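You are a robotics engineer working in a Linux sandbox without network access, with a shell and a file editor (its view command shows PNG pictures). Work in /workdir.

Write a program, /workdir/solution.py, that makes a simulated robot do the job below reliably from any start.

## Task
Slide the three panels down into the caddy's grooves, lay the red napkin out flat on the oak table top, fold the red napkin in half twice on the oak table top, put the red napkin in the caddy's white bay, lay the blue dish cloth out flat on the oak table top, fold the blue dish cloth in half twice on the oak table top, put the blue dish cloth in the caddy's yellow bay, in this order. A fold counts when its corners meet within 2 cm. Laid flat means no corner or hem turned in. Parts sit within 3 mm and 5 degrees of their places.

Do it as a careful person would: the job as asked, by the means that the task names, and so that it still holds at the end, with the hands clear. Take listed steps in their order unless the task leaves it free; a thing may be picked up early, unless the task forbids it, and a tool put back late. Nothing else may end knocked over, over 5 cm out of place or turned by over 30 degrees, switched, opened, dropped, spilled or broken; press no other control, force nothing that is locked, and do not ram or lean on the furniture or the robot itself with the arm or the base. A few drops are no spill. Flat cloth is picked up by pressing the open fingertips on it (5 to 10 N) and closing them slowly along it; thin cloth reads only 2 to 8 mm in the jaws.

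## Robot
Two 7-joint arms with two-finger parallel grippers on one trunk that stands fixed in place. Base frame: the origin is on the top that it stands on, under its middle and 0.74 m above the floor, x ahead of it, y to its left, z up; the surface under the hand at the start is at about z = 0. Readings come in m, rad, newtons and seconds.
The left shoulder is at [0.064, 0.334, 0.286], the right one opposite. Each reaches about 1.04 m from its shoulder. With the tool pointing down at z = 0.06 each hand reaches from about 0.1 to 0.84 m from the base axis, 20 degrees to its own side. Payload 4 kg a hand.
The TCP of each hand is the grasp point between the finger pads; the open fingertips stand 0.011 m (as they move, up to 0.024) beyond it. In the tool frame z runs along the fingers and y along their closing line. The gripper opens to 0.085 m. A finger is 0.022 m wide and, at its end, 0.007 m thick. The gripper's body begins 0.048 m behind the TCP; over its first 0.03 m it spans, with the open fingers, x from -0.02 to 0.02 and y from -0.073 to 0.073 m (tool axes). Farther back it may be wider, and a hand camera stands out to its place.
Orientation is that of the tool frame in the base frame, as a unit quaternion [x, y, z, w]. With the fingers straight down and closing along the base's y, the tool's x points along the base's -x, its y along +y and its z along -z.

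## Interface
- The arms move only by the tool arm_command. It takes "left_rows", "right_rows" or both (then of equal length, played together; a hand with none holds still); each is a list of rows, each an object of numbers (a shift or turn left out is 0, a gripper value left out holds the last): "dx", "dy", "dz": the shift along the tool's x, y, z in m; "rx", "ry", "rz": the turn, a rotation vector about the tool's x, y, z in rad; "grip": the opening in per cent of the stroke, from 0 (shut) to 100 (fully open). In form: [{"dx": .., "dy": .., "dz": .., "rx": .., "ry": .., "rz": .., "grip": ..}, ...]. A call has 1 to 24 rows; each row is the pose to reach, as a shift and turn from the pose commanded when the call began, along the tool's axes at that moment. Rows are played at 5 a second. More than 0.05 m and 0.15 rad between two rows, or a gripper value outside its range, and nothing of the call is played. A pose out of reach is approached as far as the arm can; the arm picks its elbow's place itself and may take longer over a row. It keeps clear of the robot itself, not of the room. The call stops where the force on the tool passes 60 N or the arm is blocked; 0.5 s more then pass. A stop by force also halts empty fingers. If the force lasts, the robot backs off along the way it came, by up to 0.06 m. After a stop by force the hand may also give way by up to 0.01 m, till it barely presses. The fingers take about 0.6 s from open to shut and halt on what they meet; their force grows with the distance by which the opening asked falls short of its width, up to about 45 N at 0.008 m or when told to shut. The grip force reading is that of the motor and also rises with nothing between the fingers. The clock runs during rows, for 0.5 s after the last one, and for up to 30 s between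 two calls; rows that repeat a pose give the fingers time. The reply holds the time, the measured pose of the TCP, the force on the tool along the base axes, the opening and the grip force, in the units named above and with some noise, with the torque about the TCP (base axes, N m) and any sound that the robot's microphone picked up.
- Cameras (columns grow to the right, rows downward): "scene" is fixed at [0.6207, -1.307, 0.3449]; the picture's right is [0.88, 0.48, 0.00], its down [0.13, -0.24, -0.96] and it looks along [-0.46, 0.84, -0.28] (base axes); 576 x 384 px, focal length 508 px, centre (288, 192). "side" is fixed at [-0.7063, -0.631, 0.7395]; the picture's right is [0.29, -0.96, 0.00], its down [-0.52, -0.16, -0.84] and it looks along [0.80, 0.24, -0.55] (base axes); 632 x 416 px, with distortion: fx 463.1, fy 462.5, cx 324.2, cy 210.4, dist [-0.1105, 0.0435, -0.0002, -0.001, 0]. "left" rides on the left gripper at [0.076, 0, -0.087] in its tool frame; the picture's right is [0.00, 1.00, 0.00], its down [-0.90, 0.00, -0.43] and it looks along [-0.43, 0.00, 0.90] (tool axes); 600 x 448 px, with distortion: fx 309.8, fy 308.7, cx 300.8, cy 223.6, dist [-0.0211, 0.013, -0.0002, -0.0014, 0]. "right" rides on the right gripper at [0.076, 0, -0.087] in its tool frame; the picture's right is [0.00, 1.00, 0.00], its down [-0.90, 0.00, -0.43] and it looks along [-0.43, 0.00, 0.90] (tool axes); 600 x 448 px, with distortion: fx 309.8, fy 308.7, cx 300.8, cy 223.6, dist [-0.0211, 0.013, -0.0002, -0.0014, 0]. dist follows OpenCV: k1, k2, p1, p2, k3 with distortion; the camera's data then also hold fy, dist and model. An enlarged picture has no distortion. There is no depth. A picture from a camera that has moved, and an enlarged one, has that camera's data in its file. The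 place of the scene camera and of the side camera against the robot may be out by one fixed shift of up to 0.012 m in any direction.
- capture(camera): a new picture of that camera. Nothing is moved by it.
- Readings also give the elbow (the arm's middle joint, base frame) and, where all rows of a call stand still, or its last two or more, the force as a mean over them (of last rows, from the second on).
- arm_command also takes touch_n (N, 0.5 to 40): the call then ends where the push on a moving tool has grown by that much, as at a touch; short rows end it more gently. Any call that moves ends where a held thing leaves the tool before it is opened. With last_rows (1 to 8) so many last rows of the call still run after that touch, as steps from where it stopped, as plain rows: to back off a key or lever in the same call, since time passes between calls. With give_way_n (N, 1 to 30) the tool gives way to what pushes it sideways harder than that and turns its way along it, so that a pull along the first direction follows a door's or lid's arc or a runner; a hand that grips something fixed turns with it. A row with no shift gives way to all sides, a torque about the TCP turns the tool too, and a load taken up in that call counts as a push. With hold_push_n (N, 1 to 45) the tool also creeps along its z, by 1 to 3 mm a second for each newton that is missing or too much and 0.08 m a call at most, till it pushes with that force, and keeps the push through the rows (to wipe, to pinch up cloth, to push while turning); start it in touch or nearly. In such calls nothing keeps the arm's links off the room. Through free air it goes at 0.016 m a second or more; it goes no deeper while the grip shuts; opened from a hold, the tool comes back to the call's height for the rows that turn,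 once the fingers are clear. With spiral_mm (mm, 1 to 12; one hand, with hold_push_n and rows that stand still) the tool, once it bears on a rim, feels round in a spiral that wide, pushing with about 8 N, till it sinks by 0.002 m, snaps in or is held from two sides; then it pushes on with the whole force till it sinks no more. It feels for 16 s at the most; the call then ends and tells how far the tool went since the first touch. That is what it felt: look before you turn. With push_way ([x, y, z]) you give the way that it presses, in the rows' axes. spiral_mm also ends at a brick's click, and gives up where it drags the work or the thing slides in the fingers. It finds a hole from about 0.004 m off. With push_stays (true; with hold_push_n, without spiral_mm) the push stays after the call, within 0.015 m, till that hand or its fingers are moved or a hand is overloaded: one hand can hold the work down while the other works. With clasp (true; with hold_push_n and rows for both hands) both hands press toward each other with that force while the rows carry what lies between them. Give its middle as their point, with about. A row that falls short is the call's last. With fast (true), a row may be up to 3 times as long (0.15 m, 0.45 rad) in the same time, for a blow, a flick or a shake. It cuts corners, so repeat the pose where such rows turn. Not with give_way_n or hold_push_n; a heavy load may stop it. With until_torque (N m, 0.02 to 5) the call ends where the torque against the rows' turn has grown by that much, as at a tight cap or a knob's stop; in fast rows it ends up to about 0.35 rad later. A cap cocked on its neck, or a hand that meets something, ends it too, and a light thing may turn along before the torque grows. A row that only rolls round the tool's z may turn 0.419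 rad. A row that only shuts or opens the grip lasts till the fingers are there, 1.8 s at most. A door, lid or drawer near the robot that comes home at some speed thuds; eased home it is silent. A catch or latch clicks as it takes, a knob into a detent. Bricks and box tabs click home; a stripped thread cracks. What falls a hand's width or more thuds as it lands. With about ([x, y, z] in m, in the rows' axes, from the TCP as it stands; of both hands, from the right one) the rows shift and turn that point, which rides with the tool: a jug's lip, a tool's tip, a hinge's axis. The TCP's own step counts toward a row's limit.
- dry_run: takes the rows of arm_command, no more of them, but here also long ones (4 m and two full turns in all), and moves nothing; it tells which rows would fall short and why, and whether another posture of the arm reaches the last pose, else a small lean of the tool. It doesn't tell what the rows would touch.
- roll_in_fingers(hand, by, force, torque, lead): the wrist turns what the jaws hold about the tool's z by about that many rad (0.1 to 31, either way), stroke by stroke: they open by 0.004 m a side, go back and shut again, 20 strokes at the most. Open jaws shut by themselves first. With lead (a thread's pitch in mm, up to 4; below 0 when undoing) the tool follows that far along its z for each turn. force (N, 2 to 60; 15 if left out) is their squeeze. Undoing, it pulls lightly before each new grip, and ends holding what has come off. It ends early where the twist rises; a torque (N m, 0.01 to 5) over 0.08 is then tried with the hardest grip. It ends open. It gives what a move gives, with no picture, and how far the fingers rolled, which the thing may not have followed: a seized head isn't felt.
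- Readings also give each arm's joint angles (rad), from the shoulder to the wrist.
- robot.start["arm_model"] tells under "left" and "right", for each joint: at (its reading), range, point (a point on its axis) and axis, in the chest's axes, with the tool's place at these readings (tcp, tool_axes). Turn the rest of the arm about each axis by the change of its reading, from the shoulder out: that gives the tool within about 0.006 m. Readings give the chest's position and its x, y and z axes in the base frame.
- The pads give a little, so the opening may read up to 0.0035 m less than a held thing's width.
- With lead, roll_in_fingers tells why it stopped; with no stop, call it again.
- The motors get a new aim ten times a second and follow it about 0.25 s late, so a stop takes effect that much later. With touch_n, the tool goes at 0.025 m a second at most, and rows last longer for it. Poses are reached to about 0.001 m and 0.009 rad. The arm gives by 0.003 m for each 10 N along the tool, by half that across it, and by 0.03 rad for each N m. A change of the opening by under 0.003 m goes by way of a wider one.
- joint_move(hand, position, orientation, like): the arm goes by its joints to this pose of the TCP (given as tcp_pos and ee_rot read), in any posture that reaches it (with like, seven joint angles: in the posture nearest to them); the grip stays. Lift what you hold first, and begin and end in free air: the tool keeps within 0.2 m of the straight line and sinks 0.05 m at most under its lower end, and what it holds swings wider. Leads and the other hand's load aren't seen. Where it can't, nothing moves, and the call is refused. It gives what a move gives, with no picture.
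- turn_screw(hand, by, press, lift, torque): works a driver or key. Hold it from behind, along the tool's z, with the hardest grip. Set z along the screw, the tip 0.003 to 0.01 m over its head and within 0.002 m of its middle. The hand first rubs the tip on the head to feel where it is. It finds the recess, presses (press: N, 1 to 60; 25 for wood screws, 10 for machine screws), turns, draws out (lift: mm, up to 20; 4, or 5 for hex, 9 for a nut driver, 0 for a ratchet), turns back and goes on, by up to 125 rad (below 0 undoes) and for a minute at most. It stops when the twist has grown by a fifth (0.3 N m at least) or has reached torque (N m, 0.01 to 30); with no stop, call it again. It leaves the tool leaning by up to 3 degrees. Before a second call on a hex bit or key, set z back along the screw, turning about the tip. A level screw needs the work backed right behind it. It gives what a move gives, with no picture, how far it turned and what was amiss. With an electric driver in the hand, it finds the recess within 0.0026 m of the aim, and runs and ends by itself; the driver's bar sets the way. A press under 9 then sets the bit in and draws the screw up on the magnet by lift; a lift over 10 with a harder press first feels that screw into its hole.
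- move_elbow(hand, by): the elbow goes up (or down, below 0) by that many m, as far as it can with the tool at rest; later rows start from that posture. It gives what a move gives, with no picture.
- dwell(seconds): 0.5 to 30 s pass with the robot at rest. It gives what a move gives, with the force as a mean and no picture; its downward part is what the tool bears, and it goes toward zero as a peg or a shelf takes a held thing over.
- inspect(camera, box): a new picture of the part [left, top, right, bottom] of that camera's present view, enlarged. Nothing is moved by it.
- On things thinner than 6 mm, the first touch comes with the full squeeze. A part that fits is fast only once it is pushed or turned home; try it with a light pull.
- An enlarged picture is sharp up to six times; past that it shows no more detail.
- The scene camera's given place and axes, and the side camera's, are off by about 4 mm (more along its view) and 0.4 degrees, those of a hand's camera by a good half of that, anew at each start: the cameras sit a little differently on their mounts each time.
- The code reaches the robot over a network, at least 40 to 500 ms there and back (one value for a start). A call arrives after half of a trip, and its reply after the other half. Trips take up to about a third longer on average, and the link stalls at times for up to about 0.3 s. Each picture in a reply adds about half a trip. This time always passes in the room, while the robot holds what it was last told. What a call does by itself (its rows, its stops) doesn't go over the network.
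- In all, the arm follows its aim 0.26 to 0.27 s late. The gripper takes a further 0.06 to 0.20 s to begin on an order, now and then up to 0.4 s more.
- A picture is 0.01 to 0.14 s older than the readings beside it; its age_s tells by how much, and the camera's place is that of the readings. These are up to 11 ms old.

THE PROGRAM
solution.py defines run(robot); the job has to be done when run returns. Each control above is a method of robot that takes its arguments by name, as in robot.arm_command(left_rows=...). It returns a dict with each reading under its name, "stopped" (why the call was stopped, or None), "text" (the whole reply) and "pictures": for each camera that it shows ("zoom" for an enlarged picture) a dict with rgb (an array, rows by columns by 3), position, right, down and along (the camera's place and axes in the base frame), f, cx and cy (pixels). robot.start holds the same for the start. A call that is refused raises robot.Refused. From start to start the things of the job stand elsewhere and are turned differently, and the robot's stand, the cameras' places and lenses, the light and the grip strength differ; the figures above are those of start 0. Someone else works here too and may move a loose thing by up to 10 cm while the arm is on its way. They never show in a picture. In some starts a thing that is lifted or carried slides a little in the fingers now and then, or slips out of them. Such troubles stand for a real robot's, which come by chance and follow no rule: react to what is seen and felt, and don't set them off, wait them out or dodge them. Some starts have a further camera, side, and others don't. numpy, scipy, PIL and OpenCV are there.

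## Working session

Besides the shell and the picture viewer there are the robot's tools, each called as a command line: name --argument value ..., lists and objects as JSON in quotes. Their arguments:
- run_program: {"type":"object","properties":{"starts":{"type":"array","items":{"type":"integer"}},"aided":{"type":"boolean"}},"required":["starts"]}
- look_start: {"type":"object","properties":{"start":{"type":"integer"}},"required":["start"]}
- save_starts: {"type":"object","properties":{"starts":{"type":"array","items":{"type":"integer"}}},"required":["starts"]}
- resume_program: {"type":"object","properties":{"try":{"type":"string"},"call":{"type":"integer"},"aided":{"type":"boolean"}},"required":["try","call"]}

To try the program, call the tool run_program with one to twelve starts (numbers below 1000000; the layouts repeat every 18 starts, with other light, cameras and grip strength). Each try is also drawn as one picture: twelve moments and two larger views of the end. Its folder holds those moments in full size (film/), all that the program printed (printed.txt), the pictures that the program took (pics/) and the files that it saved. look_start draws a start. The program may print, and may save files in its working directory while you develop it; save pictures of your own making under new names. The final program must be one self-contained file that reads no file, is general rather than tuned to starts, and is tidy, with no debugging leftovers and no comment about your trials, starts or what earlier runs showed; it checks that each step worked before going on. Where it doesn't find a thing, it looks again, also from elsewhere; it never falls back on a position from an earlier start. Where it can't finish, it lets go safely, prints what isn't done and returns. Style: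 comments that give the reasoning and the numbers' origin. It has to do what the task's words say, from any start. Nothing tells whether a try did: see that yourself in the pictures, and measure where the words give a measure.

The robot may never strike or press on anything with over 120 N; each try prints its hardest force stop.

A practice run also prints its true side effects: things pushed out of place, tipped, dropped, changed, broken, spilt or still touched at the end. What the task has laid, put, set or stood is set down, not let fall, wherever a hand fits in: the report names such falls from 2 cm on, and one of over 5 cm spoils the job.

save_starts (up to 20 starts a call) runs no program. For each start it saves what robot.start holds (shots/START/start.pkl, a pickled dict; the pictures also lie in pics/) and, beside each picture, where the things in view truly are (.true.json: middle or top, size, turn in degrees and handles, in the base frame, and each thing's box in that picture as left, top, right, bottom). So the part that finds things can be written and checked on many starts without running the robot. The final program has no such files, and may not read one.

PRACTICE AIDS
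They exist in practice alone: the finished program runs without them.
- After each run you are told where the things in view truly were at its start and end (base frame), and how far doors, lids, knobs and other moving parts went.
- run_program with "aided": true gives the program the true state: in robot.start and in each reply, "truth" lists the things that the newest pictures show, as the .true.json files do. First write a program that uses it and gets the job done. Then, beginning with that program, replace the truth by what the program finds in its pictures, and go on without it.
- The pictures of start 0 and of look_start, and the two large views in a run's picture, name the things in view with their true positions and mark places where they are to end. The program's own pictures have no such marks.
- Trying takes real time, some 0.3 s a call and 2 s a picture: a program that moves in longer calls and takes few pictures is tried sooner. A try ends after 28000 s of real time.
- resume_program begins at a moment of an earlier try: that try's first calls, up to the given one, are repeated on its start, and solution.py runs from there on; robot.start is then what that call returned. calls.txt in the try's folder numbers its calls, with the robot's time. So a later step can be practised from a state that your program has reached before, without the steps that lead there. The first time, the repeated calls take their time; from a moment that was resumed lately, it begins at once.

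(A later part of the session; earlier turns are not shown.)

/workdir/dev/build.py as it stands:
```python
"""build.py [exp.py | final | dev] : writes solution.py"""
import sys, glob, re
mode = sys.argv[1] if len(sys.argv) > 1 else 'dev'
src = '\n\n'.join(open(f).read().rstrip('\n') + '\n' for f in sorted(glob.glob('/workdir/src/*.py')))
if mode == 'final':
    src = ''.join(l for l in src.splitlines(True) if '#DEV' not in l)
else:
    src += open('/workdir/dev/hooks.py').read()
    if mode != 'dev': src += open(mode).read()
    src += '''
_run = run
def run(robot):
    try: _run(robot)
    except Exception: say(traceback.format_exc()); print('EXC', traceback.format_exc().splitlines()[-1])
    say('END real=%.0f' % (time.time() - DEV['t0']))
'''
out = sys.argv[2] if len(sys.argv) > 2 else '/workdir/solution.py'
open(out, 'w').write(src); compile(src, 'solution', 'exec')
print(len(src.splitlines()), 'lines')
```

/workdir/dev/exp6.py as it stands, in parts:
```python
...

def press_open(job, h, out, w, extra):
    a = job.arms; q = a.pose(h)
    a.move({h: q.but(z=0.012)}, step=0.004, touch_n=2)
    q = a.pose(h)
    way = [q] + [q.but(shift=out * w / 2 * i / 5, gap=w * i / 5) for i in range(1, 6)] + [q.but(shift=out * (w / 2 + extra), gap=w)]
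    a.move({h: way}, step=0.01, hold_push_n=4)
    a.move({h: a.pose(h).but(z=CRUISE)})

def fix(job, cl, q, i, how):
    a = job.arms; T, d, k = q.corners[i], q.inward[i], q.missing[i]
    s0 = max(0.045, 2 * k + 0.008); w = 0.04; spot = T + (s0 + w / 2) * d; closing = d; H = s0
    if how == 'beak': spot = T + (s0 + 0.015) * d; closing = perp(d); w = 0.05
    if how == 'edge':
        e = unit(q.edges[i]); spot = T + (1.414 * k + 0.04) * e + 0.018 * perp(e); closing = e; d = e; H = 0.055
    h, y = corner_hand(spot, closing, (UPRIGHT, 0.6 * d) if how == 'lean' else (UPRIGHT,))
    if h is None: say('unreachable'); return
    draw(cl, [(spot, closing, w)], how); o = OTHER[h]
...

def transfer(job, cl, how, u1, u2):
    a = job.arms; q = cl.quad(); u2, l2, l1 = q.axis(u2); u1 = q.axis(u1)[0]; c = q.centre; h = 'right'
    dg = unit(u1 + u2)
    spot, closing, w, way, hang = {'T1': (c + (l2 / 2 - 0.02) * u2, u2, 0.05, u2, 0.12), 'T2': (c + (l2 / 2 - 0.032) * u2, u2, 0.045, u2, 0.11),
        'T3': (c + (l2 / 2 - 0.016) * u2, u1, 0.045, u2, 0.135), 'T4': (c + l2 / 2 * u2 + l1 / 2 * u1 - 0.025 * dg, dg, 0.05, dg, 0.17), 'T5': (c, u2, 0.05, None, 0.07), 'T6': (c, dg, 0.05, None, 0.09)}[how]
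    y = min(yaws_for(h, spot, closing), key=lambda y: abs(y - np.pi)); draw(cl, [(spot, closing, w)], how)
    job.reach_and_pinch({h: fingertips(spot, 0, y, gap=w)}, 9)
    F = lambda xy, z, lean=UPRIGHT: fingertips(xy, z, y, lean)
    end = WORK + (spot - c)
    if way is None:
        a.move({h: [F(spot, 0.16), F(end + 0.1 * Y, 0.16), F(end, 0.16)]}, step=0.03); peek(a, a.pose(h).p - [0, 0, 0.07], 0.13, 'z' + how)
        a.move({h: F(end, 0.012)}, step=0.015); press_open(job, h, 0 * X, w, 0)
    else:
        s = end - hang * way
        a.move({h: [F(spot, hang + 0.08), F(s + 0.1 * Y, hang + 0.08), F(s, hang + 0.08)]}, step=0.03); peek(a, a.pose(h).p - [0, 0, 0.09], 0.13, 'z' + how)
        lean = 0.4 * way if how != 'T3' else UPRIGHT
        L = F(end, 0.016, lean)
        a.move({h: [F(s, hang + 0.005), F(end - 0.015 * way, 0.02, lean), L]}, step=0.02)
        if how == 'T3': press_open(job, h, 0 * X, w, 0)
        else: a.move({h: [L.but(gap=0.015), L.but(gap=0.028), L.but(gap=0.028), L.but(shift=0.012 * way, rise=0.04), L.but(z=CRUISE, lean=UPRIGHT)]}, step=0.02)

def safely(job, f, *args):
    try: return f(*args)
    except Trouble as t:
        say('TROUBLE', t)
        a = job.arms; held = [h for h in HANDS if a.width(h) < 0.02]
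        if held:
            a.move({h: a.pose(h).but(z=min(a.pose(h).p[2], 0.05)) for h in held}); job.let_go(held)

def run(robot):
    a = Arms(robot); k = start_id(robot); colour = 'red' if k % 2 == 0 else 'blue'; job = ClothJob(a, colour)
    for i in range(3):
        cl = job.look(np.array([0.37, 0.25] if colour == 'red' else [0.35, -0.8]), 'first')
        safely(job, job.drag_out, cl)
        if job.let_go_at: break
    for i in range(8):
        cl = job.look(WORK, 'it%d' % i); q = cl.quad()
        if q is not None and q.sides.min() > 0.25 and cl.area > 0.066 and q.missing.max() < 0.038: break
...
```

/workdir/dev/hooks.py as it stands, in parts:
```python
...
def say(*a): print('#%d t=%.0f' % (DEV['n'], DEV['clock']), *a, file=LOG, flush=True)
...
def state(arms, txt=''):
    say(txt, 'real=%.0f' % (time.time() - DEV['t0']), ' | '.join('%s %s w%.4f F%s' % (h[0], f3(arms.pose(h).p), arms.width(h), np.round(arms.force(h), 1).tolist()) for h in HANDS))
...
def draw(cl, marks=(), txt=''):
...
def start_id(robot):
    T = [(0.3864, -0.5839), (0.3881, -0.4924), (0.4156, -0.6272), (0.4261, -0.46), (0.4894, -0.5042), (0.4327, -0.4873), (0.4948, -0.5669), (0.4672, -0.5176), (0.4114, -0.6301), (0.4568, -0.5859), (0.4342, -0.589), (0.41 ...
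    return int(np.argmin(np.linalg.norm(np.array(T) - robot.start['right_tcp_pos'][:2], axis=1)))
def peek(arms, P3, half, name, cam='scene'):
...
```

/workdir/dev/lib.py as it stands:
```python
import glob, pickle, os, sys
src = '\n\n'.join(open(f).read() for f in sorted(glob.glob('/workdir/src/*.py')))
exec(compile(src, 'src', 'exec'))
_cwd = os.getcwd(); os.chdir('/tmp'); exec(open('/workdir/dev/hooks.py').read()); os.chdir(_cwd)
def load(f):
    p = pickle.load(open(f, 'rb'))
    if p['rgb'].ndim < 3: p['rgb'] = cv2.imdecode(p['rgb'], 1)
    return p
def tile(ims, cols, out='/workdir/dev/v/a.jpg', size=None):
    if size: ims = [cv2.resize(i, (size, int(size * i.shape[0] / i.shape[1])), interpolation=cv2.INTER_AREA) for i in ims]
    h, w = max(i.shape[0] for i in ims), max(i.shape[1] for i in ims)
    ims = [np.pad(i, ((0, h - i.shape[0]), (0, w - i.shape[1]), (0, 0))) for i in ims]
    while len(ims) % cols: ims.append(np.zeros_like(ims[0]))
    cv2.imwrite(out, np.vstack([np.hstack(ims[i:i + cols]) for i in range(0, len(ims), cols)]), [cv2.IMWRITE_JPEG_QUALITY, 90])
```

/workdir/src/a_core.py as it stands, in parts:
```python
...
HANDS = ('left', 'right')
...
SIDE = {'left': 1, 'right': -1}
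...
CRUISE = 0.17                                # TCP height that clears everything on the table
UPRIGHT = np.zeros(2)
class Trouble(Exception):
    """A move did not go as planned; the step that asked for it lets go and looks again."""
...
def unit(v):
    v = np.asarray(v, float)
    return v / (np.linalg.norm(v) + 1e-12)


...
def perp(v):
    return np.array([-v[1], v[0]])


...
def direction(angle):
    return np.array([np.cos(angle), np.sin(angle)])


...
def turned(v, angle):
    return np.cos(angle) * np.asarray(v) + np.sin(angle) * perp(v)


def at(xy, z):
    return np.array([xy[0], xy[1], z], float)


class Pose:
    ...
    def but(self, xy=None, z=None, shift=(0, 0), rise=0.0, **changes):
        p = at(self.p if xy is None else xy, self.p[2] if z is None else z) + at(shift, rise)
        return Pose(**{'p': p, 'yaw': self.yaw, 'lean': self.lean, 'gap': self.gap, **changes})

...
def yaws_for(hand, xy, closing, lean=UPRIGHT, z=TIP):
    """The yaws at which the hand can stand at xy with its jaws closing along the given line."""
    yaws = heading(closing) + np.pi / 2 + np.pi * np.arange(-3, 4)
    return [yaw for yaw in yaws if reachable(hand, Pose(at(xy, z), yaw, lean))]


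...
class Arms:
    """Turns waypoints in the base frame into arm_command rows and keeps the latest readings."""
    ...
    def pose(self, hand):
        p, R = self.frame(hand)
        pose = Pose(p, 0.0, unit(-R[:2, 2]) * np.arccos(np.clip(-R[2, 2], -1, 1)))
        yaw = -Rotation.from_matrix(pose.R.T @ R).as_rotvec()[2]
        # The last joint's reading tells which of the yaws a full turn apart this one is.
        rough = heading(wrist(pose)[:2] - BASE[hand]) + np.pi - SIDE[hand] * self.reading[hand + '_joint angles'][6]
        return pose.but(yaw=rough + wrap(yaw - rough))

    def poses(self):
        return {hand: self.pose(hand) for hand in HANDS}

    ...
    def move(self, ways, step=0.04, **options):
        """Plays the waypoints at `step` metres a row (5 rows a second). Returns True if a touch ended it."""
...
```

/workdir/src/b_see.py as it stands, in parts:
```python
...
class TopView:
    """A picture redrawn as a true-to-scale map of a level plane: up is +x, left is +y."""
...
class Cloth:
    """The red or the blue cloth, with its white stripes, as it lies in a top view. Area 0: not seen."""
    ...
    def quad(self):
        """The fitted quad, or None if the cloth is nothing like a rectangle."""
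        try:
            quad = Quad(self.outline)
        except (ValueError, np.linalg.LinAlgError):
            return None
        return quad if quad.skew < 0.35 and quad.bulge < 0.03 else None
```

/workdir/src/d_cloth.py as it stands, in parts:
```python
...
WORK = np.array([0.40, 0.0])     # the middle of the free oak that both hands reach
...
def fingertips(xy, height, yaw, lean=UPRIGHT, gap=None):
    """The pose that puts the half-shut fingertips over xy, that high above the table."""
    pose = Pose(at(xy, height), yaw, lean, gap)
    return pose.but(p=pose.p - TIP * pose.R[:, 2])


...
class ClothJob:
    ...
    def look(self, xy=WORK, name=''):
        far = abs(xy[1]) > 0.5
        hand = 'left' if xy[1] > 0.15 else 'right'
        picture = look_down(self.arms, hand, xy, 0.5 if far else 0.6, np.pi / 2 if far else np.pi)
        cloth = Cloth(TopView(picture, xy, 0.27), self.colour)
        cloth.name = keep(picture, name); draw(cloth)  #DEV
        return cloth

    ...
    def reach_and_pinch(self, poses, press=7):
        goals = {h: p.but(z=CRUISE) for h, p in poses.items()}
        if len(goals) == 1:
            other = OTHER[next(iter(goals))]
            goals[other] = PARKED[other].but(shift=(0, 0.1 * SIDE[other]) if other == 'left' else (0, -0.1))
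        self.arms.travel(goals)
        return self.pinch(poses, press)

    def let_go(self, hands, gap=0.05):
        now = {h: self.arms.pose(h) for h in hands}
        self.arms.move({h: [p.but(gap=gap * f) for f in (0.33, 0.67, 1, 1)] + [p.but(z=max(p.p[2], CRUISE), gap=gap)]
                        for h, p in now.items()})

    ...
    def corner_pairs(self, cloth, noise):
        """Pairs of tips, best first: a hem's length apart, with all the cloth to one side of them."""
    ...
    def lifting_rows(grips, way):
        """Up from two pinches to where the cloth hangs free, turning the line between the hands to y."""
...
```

View /workdir/dev/v/a.jpg

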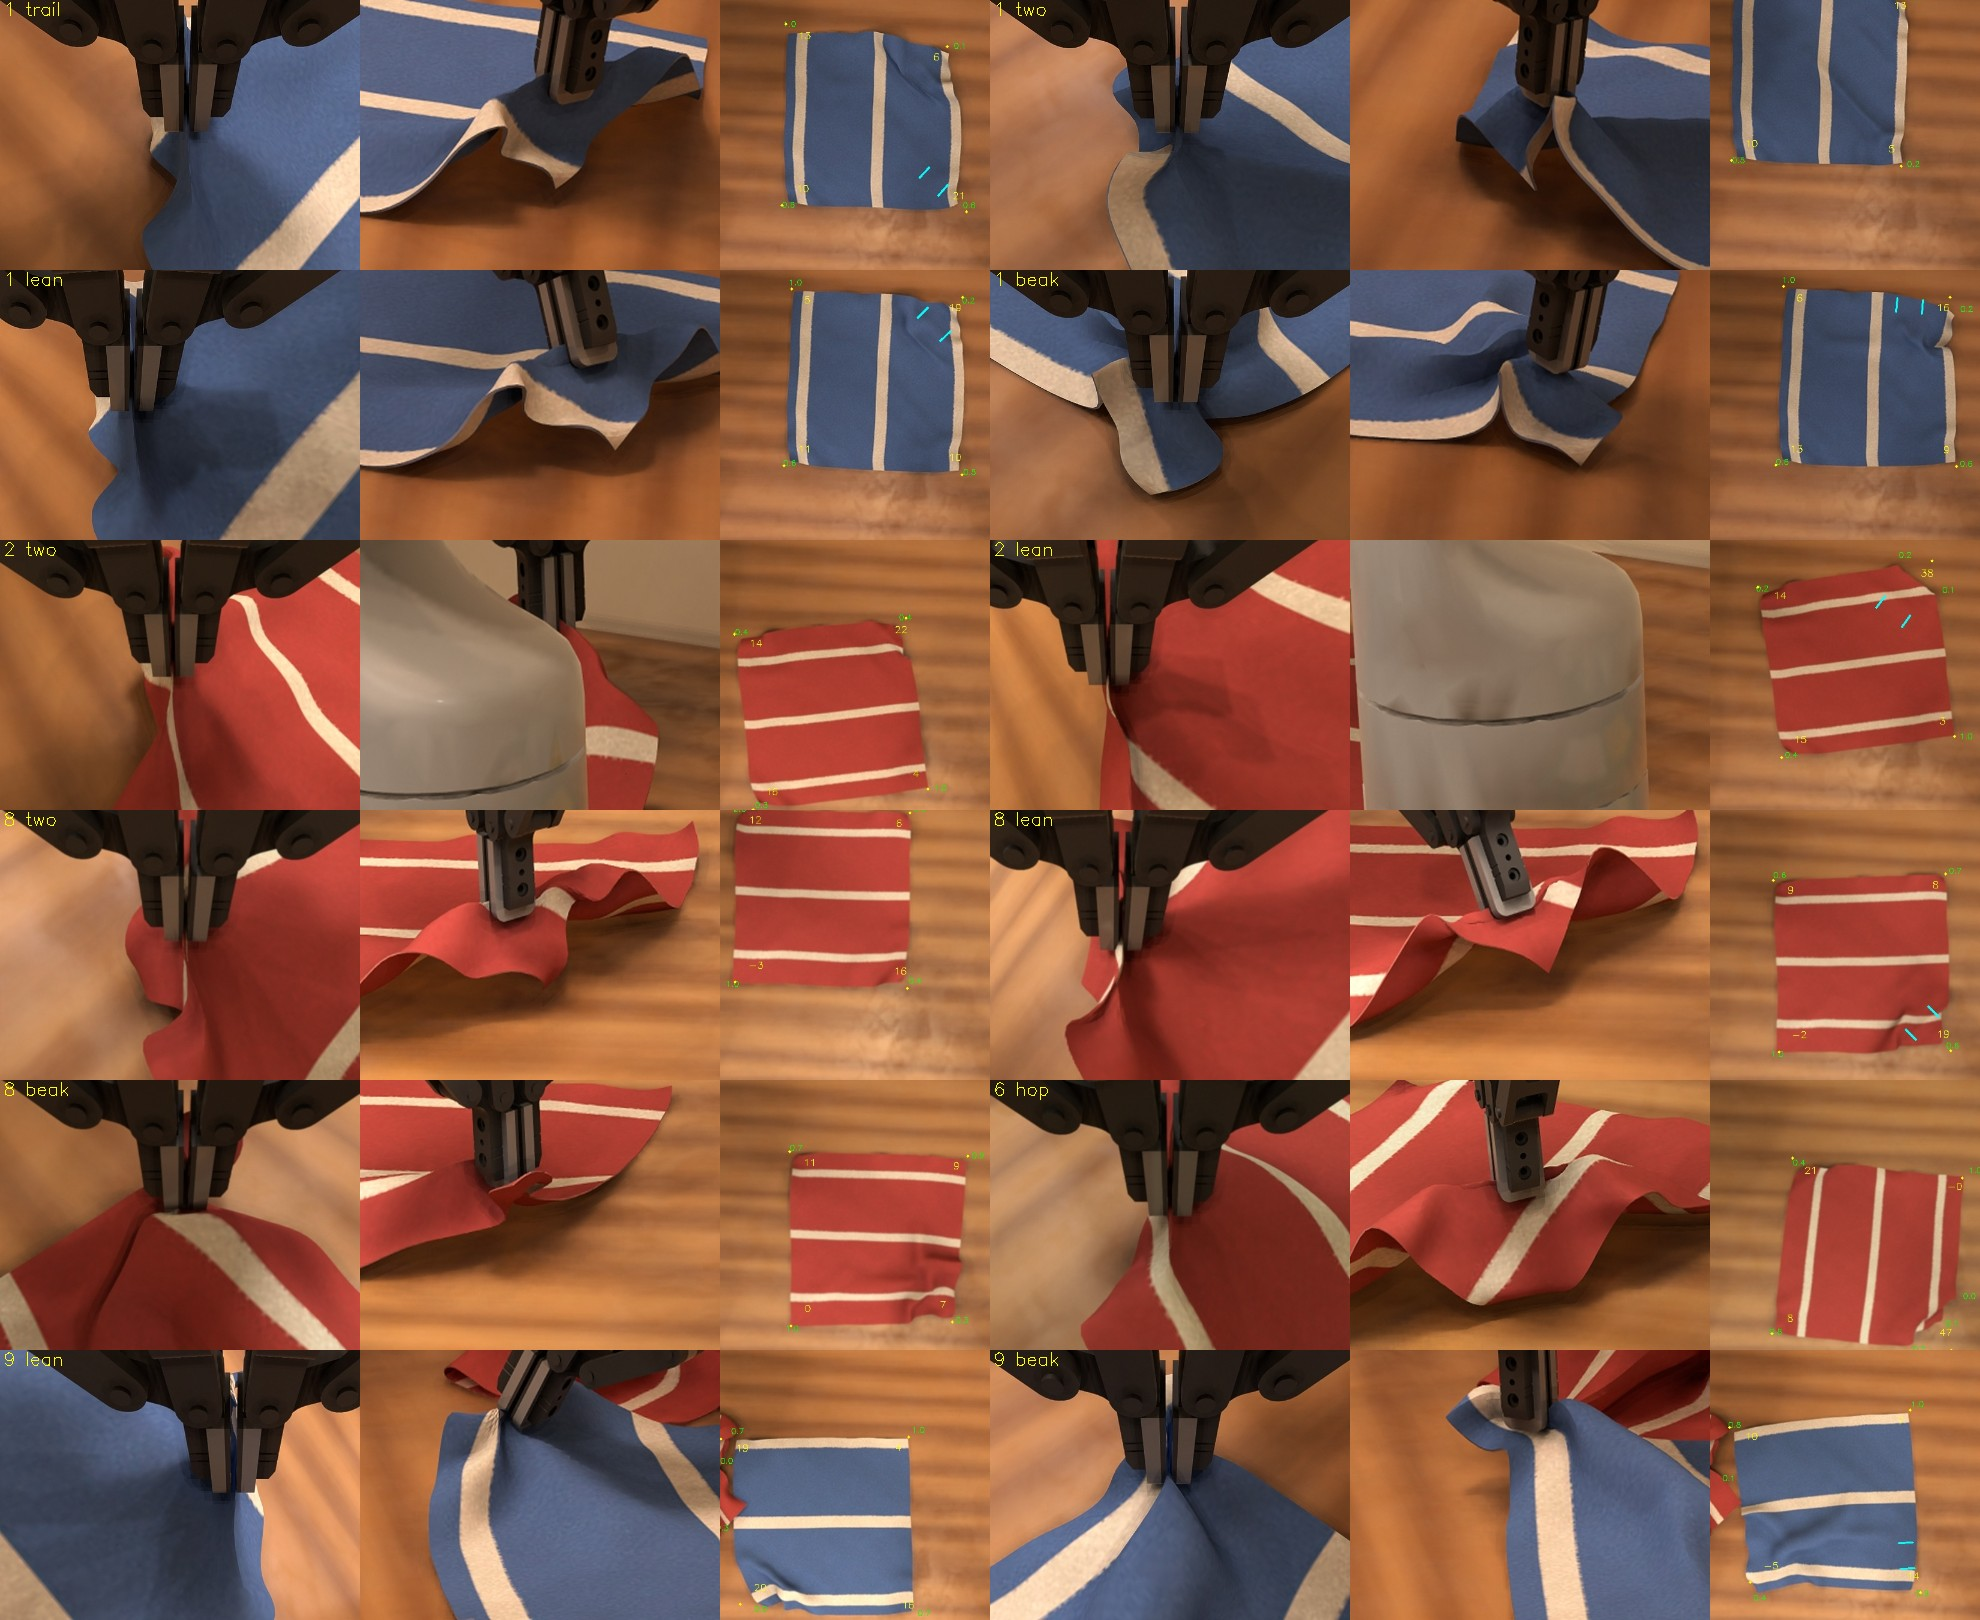

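```bash
cd /workdir; cat > dev/t6.py <<'E'
import sys; sys.path.insert(0,'dev')
from lib import *
run=sys.argv[1]; names=sys.argv[2].split(','); ims=[]
for s in range(18):
    fs=sorted(glob.glob(f'runs/{run}_start{s}/p*.pkl')); col='red' if s%2==0 else 'blue'
    for k,f in enumerate(fs):
        if not any(f.endswith('_g_%s.pkl'%n) for n in names): continue
        c0=Cloth(TopView(load(fs[k-1]),WORK,0.27),col); q=c0.quad(); i=np.argmax(q.missing); d=q.inward[i]
        r=[TopView(load(fs[k-1]),q.corners[i]+0.04*d,0.06,scale=0.0005).rgb[:,:,::-1].copy()]
        c1=Cloth(TopView(load(f),WORK,0.27),col); p=c1.outline[np.argmin(c1.outline@d)]
        r.append(TopView(load(f),p+0.03*d,0.06,scale=0.0005).rgb[:,:,::-1].copy())
        cv2.putText(r[0],'%d %s'%(s,f.split('_')[-1][:-4]),(3,15),0,0.6,(0,255,255),1); ims.append(np.hstack(r+[np.zeros((240,10,3),np.uint8)]))
tile(ims,4)
E
python3 dev/t6.py 008 beak,two,lean
```

```text
(no output)
```

View /workdir/dev/v/a.jpg

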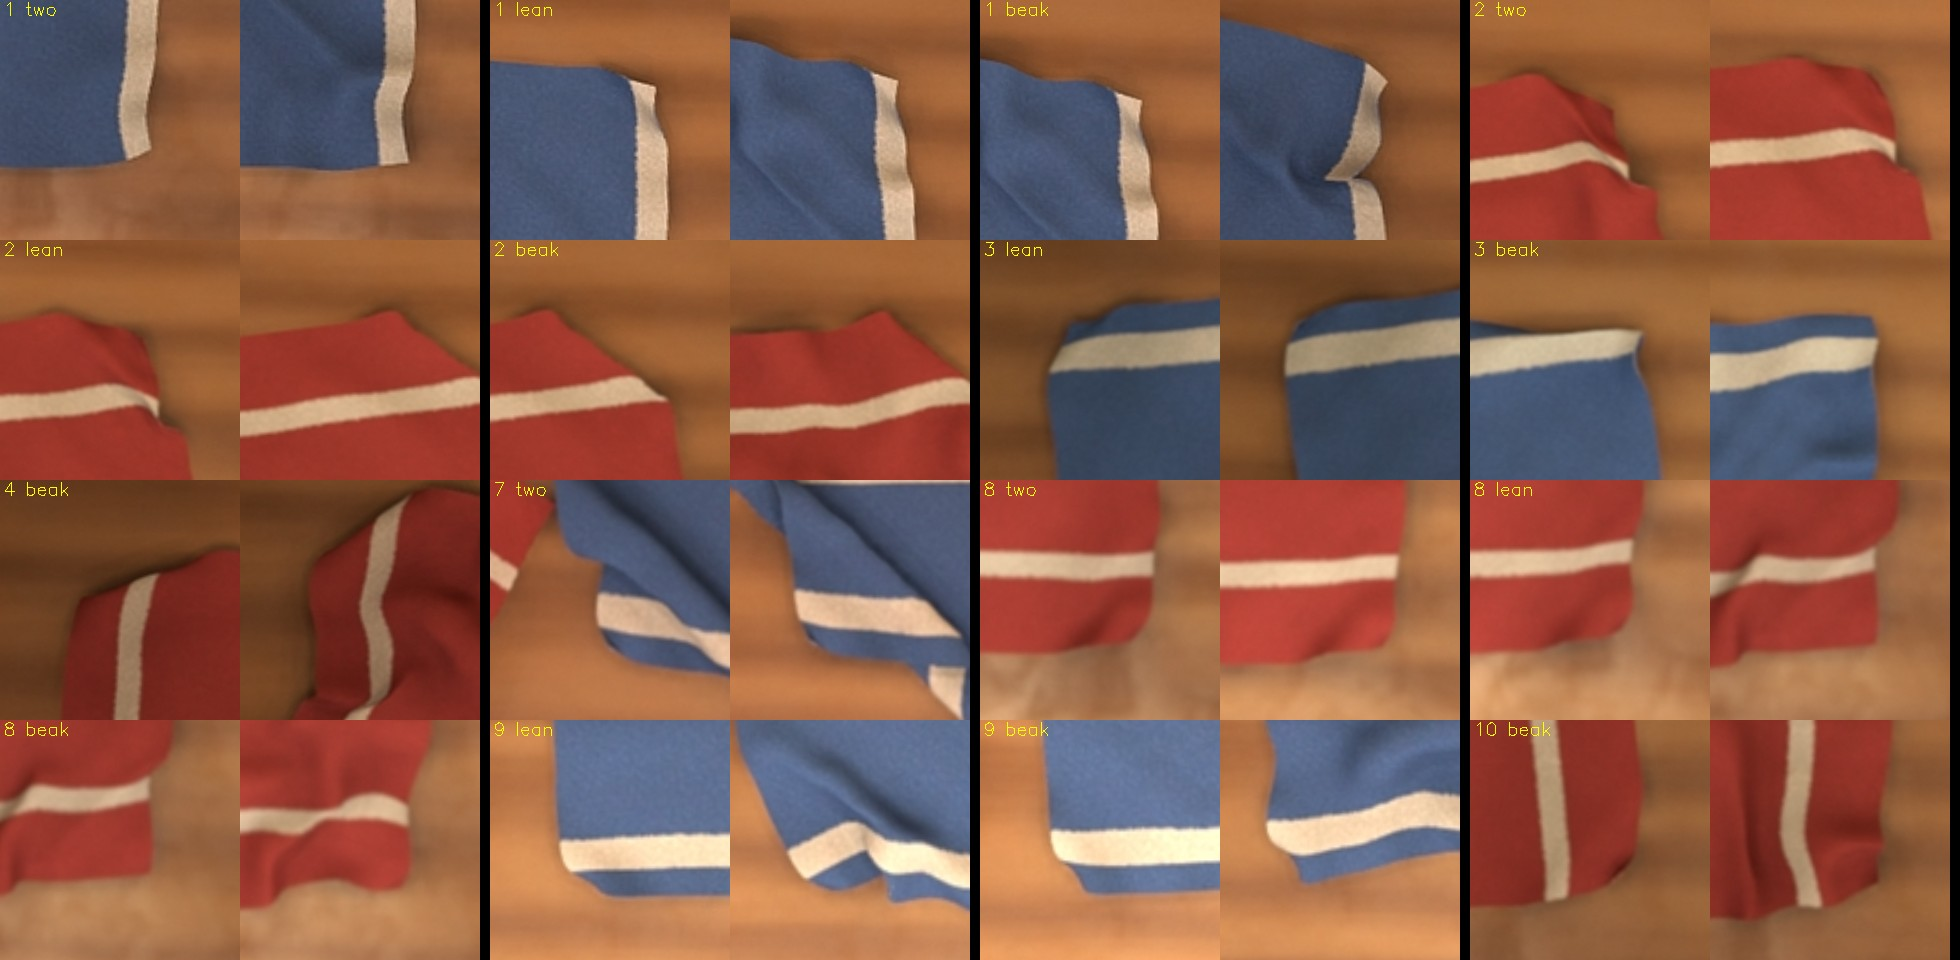

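```bash
cd /workdir; ls runs/008_start3 | grep ^x | tail -12 | tr '\n' ' '; grep pinched runs/008_start3/log.txt | tail -5 | cut -c1-160; python3 - <<'E'
import sys; sys.path.insert(0,'dev')
from lib import *
fs=sorted(glob.glob('runs/008_start3/x*.jpg'))[-10:]
ims=[]
for f in fs:
    im=cv2.imread(f)
    if '_z' not in f: im=im[120:420,70:470] if 'fold1' not in f else im[100:440,70:470]
    im=cv2.resize(im,(400,int(400*im.shape[0]/im.shape[1]))); cv2.putText(im,f.split('_')[-1],(3,15),0,0.6,(0,255,255),1); ims.append(im)
tile(ims,5)
E
```

```text
x017_g_tuck.jpg x018_g_re.jpg x019_g_tuck.jpg x020_g_tuck.jpg x021_g_tuck.jpg x022_g_re.jpg x023_zhang.jpg x024_fold1.jpg x025_zhang.jpg x026_fold2.jpg x027_zT5.jpg x028_fT5.jpg #146 t=382 pinched real=1010 l [0.379, 0.479, 0.299] w0.0852 F[0.1, 0.1, -0.0] | r [0.551, -0.139, 0.025] w0.0025 F[-0.5, 0.7, 7.1]
#154 t=405 pinched real=1066 l [0.38, 0.479, 0.299] w0.0852 F[0.1, 0.0, -0.0] | r [0.567, -0.157, 0.026] w0.0026 F[-0.9, 1.2, 7.2]
#171 t=449 pinched real=1160 l [0.286, -0.004, 0.026] w0.0030 F[-0.4, 1.4, 8.2] | r [0.518, 0.001, 0.026] w0.0031 F[0.2, -1.3, 8.1]
#183 t=479 pinched real=1249 l [0.399, 0.061, 0.028] w0.0045 F[-0.4, 0.1, 8.5] | r [0.4, -0.039, 0.027] w0.0033 F[-1.4, -0.1, 8.4]
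#194 t=504 pinched real=1332 l [0.38, 0.479, 0.299] w0.0853 F[0.2, 0.1, 0.1] | r [0.389, -0.001, 0.027] w0.0021 F[-0.6, -0.3, 8.9]
```

View /workdir/dev/v/a.jpg

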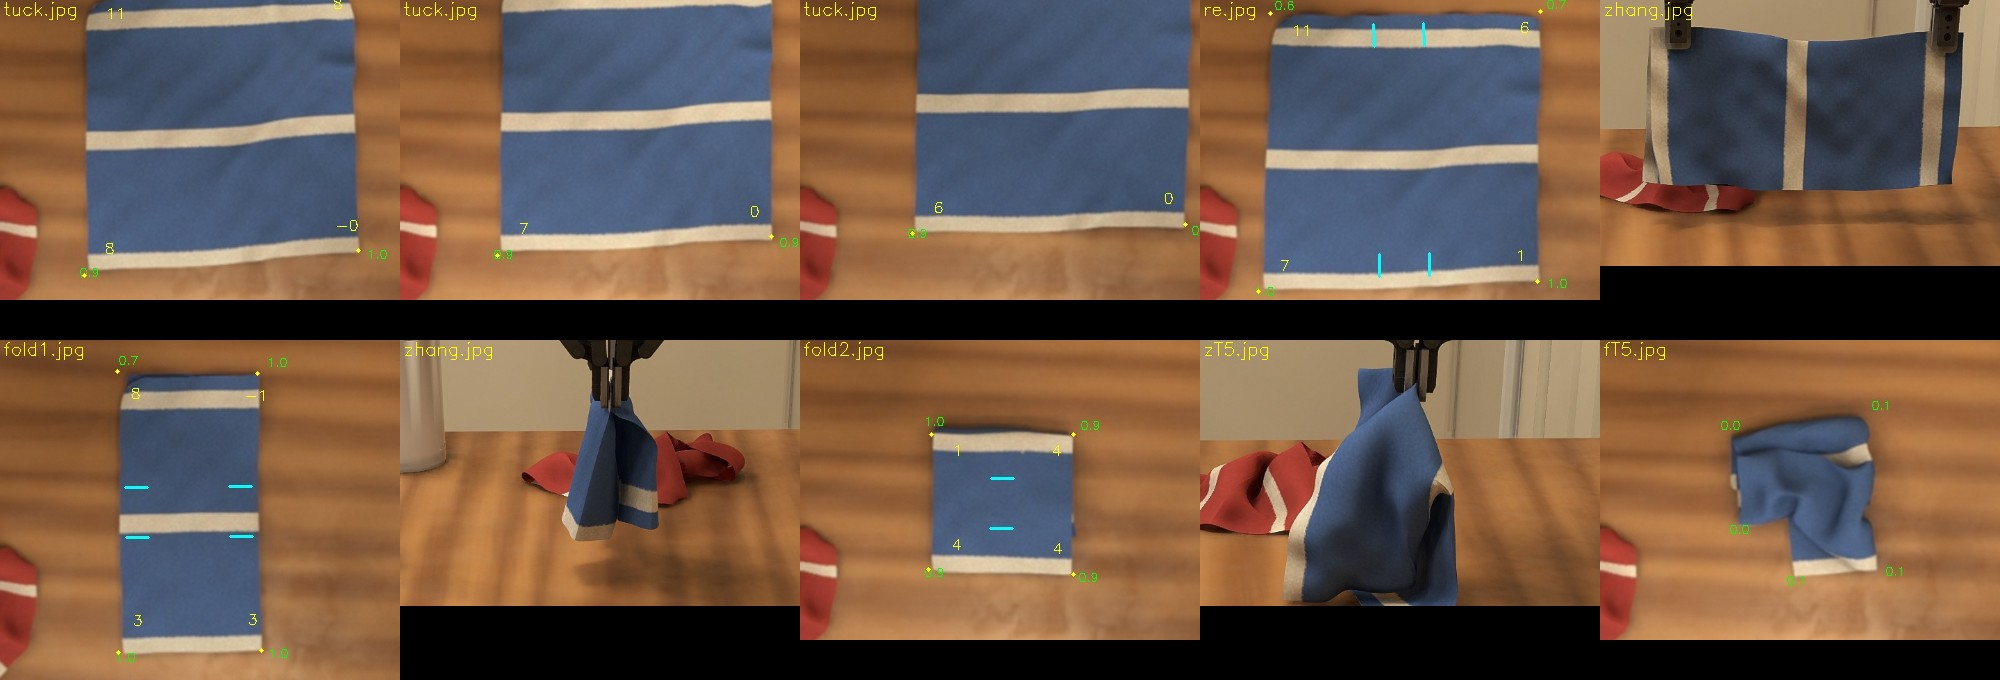

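```bash
cd /workdir
python3 - <<'E'
s=open('dev/exp6.py').read()
keep=s[s.index("def press_open"):s.index("def fix(")]+s[s.index("def transfer("):s.index("def run(")]
new='''
class Job(ClothJob):
    kind = 'D'; rel = 'plain'
    def grip(s, tip, other, cloth):
        e = unit(other.p - tip.p); d = tip.inward
        if s.kind == 'D': return tip.p + 0.021 * d, d, 0.05
        if s.kind == 'P': return tip.p + 0.033 * d, d, 0.045
        if s.kind == 'B': return tip.p + 0.036 * d, perp(d), 0.045
        e = max((turned(d, np.pi / 4), turned(d, -np.pi / 4)), key=lambda v: v @ e); n = unit(1.414 * d - e)
        return tip.p + 0.030 * e + 0.012 * n, e, 0.048
    def plan_lift(self, cloth, a, b):
        plans = []
        body = np.sign((cloth.centre - a.p) @ perp(a.p - b.p))
        for tips, way in (((a, b), body), ((b, a), -body)):
            G = [self.grip(tips[0], tips[1], cloth), self.grip(tips[1], tips[0], cloth)]
            for left in yaws_for('left', *G[0][:2]):
                for right in yaws_for('right', *G[1][:2]):
                    grips = {'left': fingertips(G[0][0], 0, left, gap=G[0][2]), 'right': fingertips(G[1][0], 0, right, gap=G[1][2])}
                    ways, turn, twist = self.lifting_rows(grips, way)
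                    if turn > 2.1: continue
                    stages = [grips, {h: grips[h].but(z=CRUISE) for h in HANDS}] + [{h: ways[h][i] for h in HANDS} for i in (3, 6, -1)]
                    room = min(map(clearance, stages))
                    if room > 0.015: plans.append((0.5 * turn + 2 * twist + 20 * max(0, 0.05 - room), grips, ways, way))
        return min(plans, key=lambda plan: plan[0], default=None)
    def spread(self, cloth, noise=0.0):
        plan = next(filter(None, (self.plan_lift(cloth, a, b) for a, b in self.corner_pairs(cloth, noise)[:4])), None)
        if plan is None: return False
        _, grips, ways, way = plan; a = self.arms
        draw(cloth, [(g.p[:2], perp(direction(g.yaw)), g.gap) for g in grips.values()], self.kind + self.rel)
        if len(self.reach_and_pinch(grips)) < 2: raise Trouble('a pinch missed')
        a.move(ways, step=0.048)
        a.move({h: ways[h][-1].but(xy=(ways[h][-1].p[0], WORK[1] + SIDE[h] * 0.19)) for h in HANDS}, step=0.004, touch_n=2)
        state(a, 'taut'); now = a.poses(); half = (now['left'].p[1] - now['right'].p[1]) / 2 - 0.003
        F = lambda h, x, y, z, gap=None, lean=UPRIGHT: fingertips(WORK + (way * x, SIDE[h] * (half + y)), z, now[h].yaw, lean, gap)
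        both = lambda f, **kw: a.move({h: f(h) for h in HANDS}, **kw)
        both(lambda h: [F(h, -0.18, 0, 0.285), F(h, 0.085, 0, 0.025), F(h, 0.115, 0, 0.022)], step=0.03)
        peek(a, a.pose('right').p - [0, 0, 0.025], 0.05, 'y' + self.kind)
        out = np.array([0, 1.0]) if self.kind == 'S' else np.array([0.707, 0.707]); w = grips['left'].gap
        if self.rel == 'plain':
            both(lambda h: F(h, 0.13, 0, 0.005), step=0.02)
        if self.rel == 'lean':
            L = -0.65 * way * X
            both(lambda h: [F(h, 0.125, 0, 0.022, None, L), F(h, 0.12, 0, 0.017, None, L), F(h, 0.12, 0, 0.017, 0.012, L), F(h, 0.12, 0, 0.02, 0.025, L), F(h, 0.12, 0, 0.02, 0.025, L), F(h, 0.12, 0, 0.1, 0.025, L)], step=0.02)
        if self.rel == 'saw':
            both(lambda h: F(h, 0.115, 0, 0.005), step=0.01); A, B = 'left', 'right'; o = 0.0125 * out
            a.move({A: [F(A, 0.115 - o[0], -o[1], 0.005, 0.025)] * 3 + [F(A, 0.115 - o[0], -o[1], 0.005)] * 5, B: [F(B, 0.115, 0, 0.005)] * 3 + [F(B, 0.115 + 0.002 * i, 0.009 * i, 0.005) for i in range(1, 6)]})
            a.move({A: [F(A, 0.115 - o[0], -o[1], 0.03), F(A, 0.11, -0.05, 0.03, 0.01), F(A, 0.11, -0.05, 0.011)], B: F(B, 0.125 - o[0], 0.045 - o[1], 0.005, 0.025)})
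            a.move({A: F(A, 0.11, -0.05, -0.012)}, step=0.004, touch_n=2); q = a.pose(A)
            a.move({A: [q, q.but(shift=(way * 0.015, 0.06))]}, step=0.01, hold_push_n=4)
        if self.rel in ('poa', 'pull'):
            back = 0.008 if self.kind != 'B' else 0.0
            both(lambda h: F(h, 0.115 - back * out[0], -back * out[1], 0.008), step=0.007)
            both(lambda h: F(h, 0.115 - 1.3 * back * out[0], -1.3 * back * out[1], -0.012), step=0.004, touch_n=2); q = a.poses()
            S = lambda h, v, gap: q[h].but(shift=(way * v[0], SIDE[h] * v[1]), gap=gap)
            sg = {'poa': 1, 'pull': -1}[self.rel] * (self.kind != 'B'); end = (w / 2 + 1.3 * back) * out * (self.kind != 'B') + [0.02, 0.008 if self.kind != 'B' else 0.02]
            both(lambda h: [q[h]] + [S(h, sg * out * w / 2 * i / 5, w * i / 5) for i in range(1, 6)] + [S(h, end, w)], step=0.01, hold_push_n=4)
        state(a, 'released')
        self.let_go_at = [a.pose(h).p[:2] for h in HANDS]; self.way = way
        if self.rel == 'plain': self.let_go(HANDS)
        else: both(lambda h: a.pose(h).but(z=CRUISE))
        return True

def run(robot):
    a = Arms(robot); k = start_id(robot); colour = 'red' if k % 2 == 0 else 'blue'; job = Job(a, colour)
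    if colour == 'blue': WORK[1] = -0.04
    for i in range(4):
        cl = job.look(np.array([0.37, 0.25] if colour == 'red' else [0.35, -0.8]), 'first')
        safely(job, job.drag_out, cl)
        if job.let_go_at: break
    V = [('D', 'saw'), ('S', 'saw'), ('S', 'poa'), ('P', 'poa'), ('B', 'poa'), ('S', 'pull'), ('D', 'lean'), ('D', 'pull')]; n = k * 3; done = 0
    cl = job.look(WORK, 'it')
    for i in range(11):
        q = cl.quad(); good = cl.area > 0.058
        if done >= 5 and q is not None and q.sides.min() > 0.25: break
        job.kind, job.rel = V[n % 8] if good else ('D', 'plain')
        r = safely(job, job.spread, cl, 0.0 if good else 0.03 * i)
        if r is False: safely(job, job.drag_out, cl)
        cl = job.look(WORK, 'g_' + job.kind + job.rel if good and r else 'it')
        if good: n += 1; done += 1
        if good and r:
            for h in HANDS:
                d = np.array([job.way, SIDE[h]]); p = cl.outline[np.argmax(cl.outline @ d)] - 0.012 * d
                peek(a, at(p, 0.003), 0.05, 'zt' + h[0], 'right'); peek(a, at(p, 0.003), 0.045, 'zs' + h[0])
            q = cl.quad()
            say('RESULT', job.kind + job.rel, None if q is None else ['%.0f' % (1000 * q.missing[np.argmin(q.inward @ [job.way, SIDE[h]])]) for h in HANDS], 'area %.0f' % (cl.area * 1e4))
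    if cl.quad() is None: return
    safely(job, job.fold, cl, -Y, WORK); cl = job.look(WORK, 'fold1')
    safely(job, job.fold, cl, X, WORK); cl = job.look(WORK, 'fold2')
    TV = ['T1', 'T4', 'T2', 'T3']
    for j in range(3):
        if cl.quad() is None or cl.area < 0.014 or cl.area > 0.024: break
        how = TV[(k // 2 + j * (1 + 2 * (k % 2))) % 4]
        safely(job, transfer, job, cl, how, -Y, X); cl = job.look(WORK, 'f' + how)
'''
open('dev/exp7.py','w').write('\n'+keep+new)
E
python3 dev/build.py dev/exp7.py; R=runs/007_start10; for k in 10 8; do python3 dev/mock.py $k $R/p01* $R/p02* $R/p04* $R/p04* $R/p04* $R/p04* $R/p04* $R/p04* $R/p07* $R/p09* | cut -c1-120 | grep -v "pinched\|taut\|released"; done
```

```text
830 lines
#47 t=101 RESULT Dlean ['19', '5'] area 724
#66 t=137 RESULT Dpull ['19', '5'] area 724
#87 t=174 RESULT Dsaw ['19', '5'] area 724
#110 t=221 RESULT Ssaw ['19', '5'] area 724
#131 t=265 RESULT Spoa ['19', '5'] area 724
#190 t=393 END real=9

#51 t=108 RESULT Dsaw ['19', '5'] area 724
#74 t=155 RESULT Ssaw ['19', '5'] area 724
#95 t=198 RESULT Spoa ['19', '5'] area 724
#114 t=233 RESULT Ppoa ['19', '5'] area 724
#133 t=272 RESULT Bpoa ['19', '5'] area 724
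#190 t=398 END real=9
```

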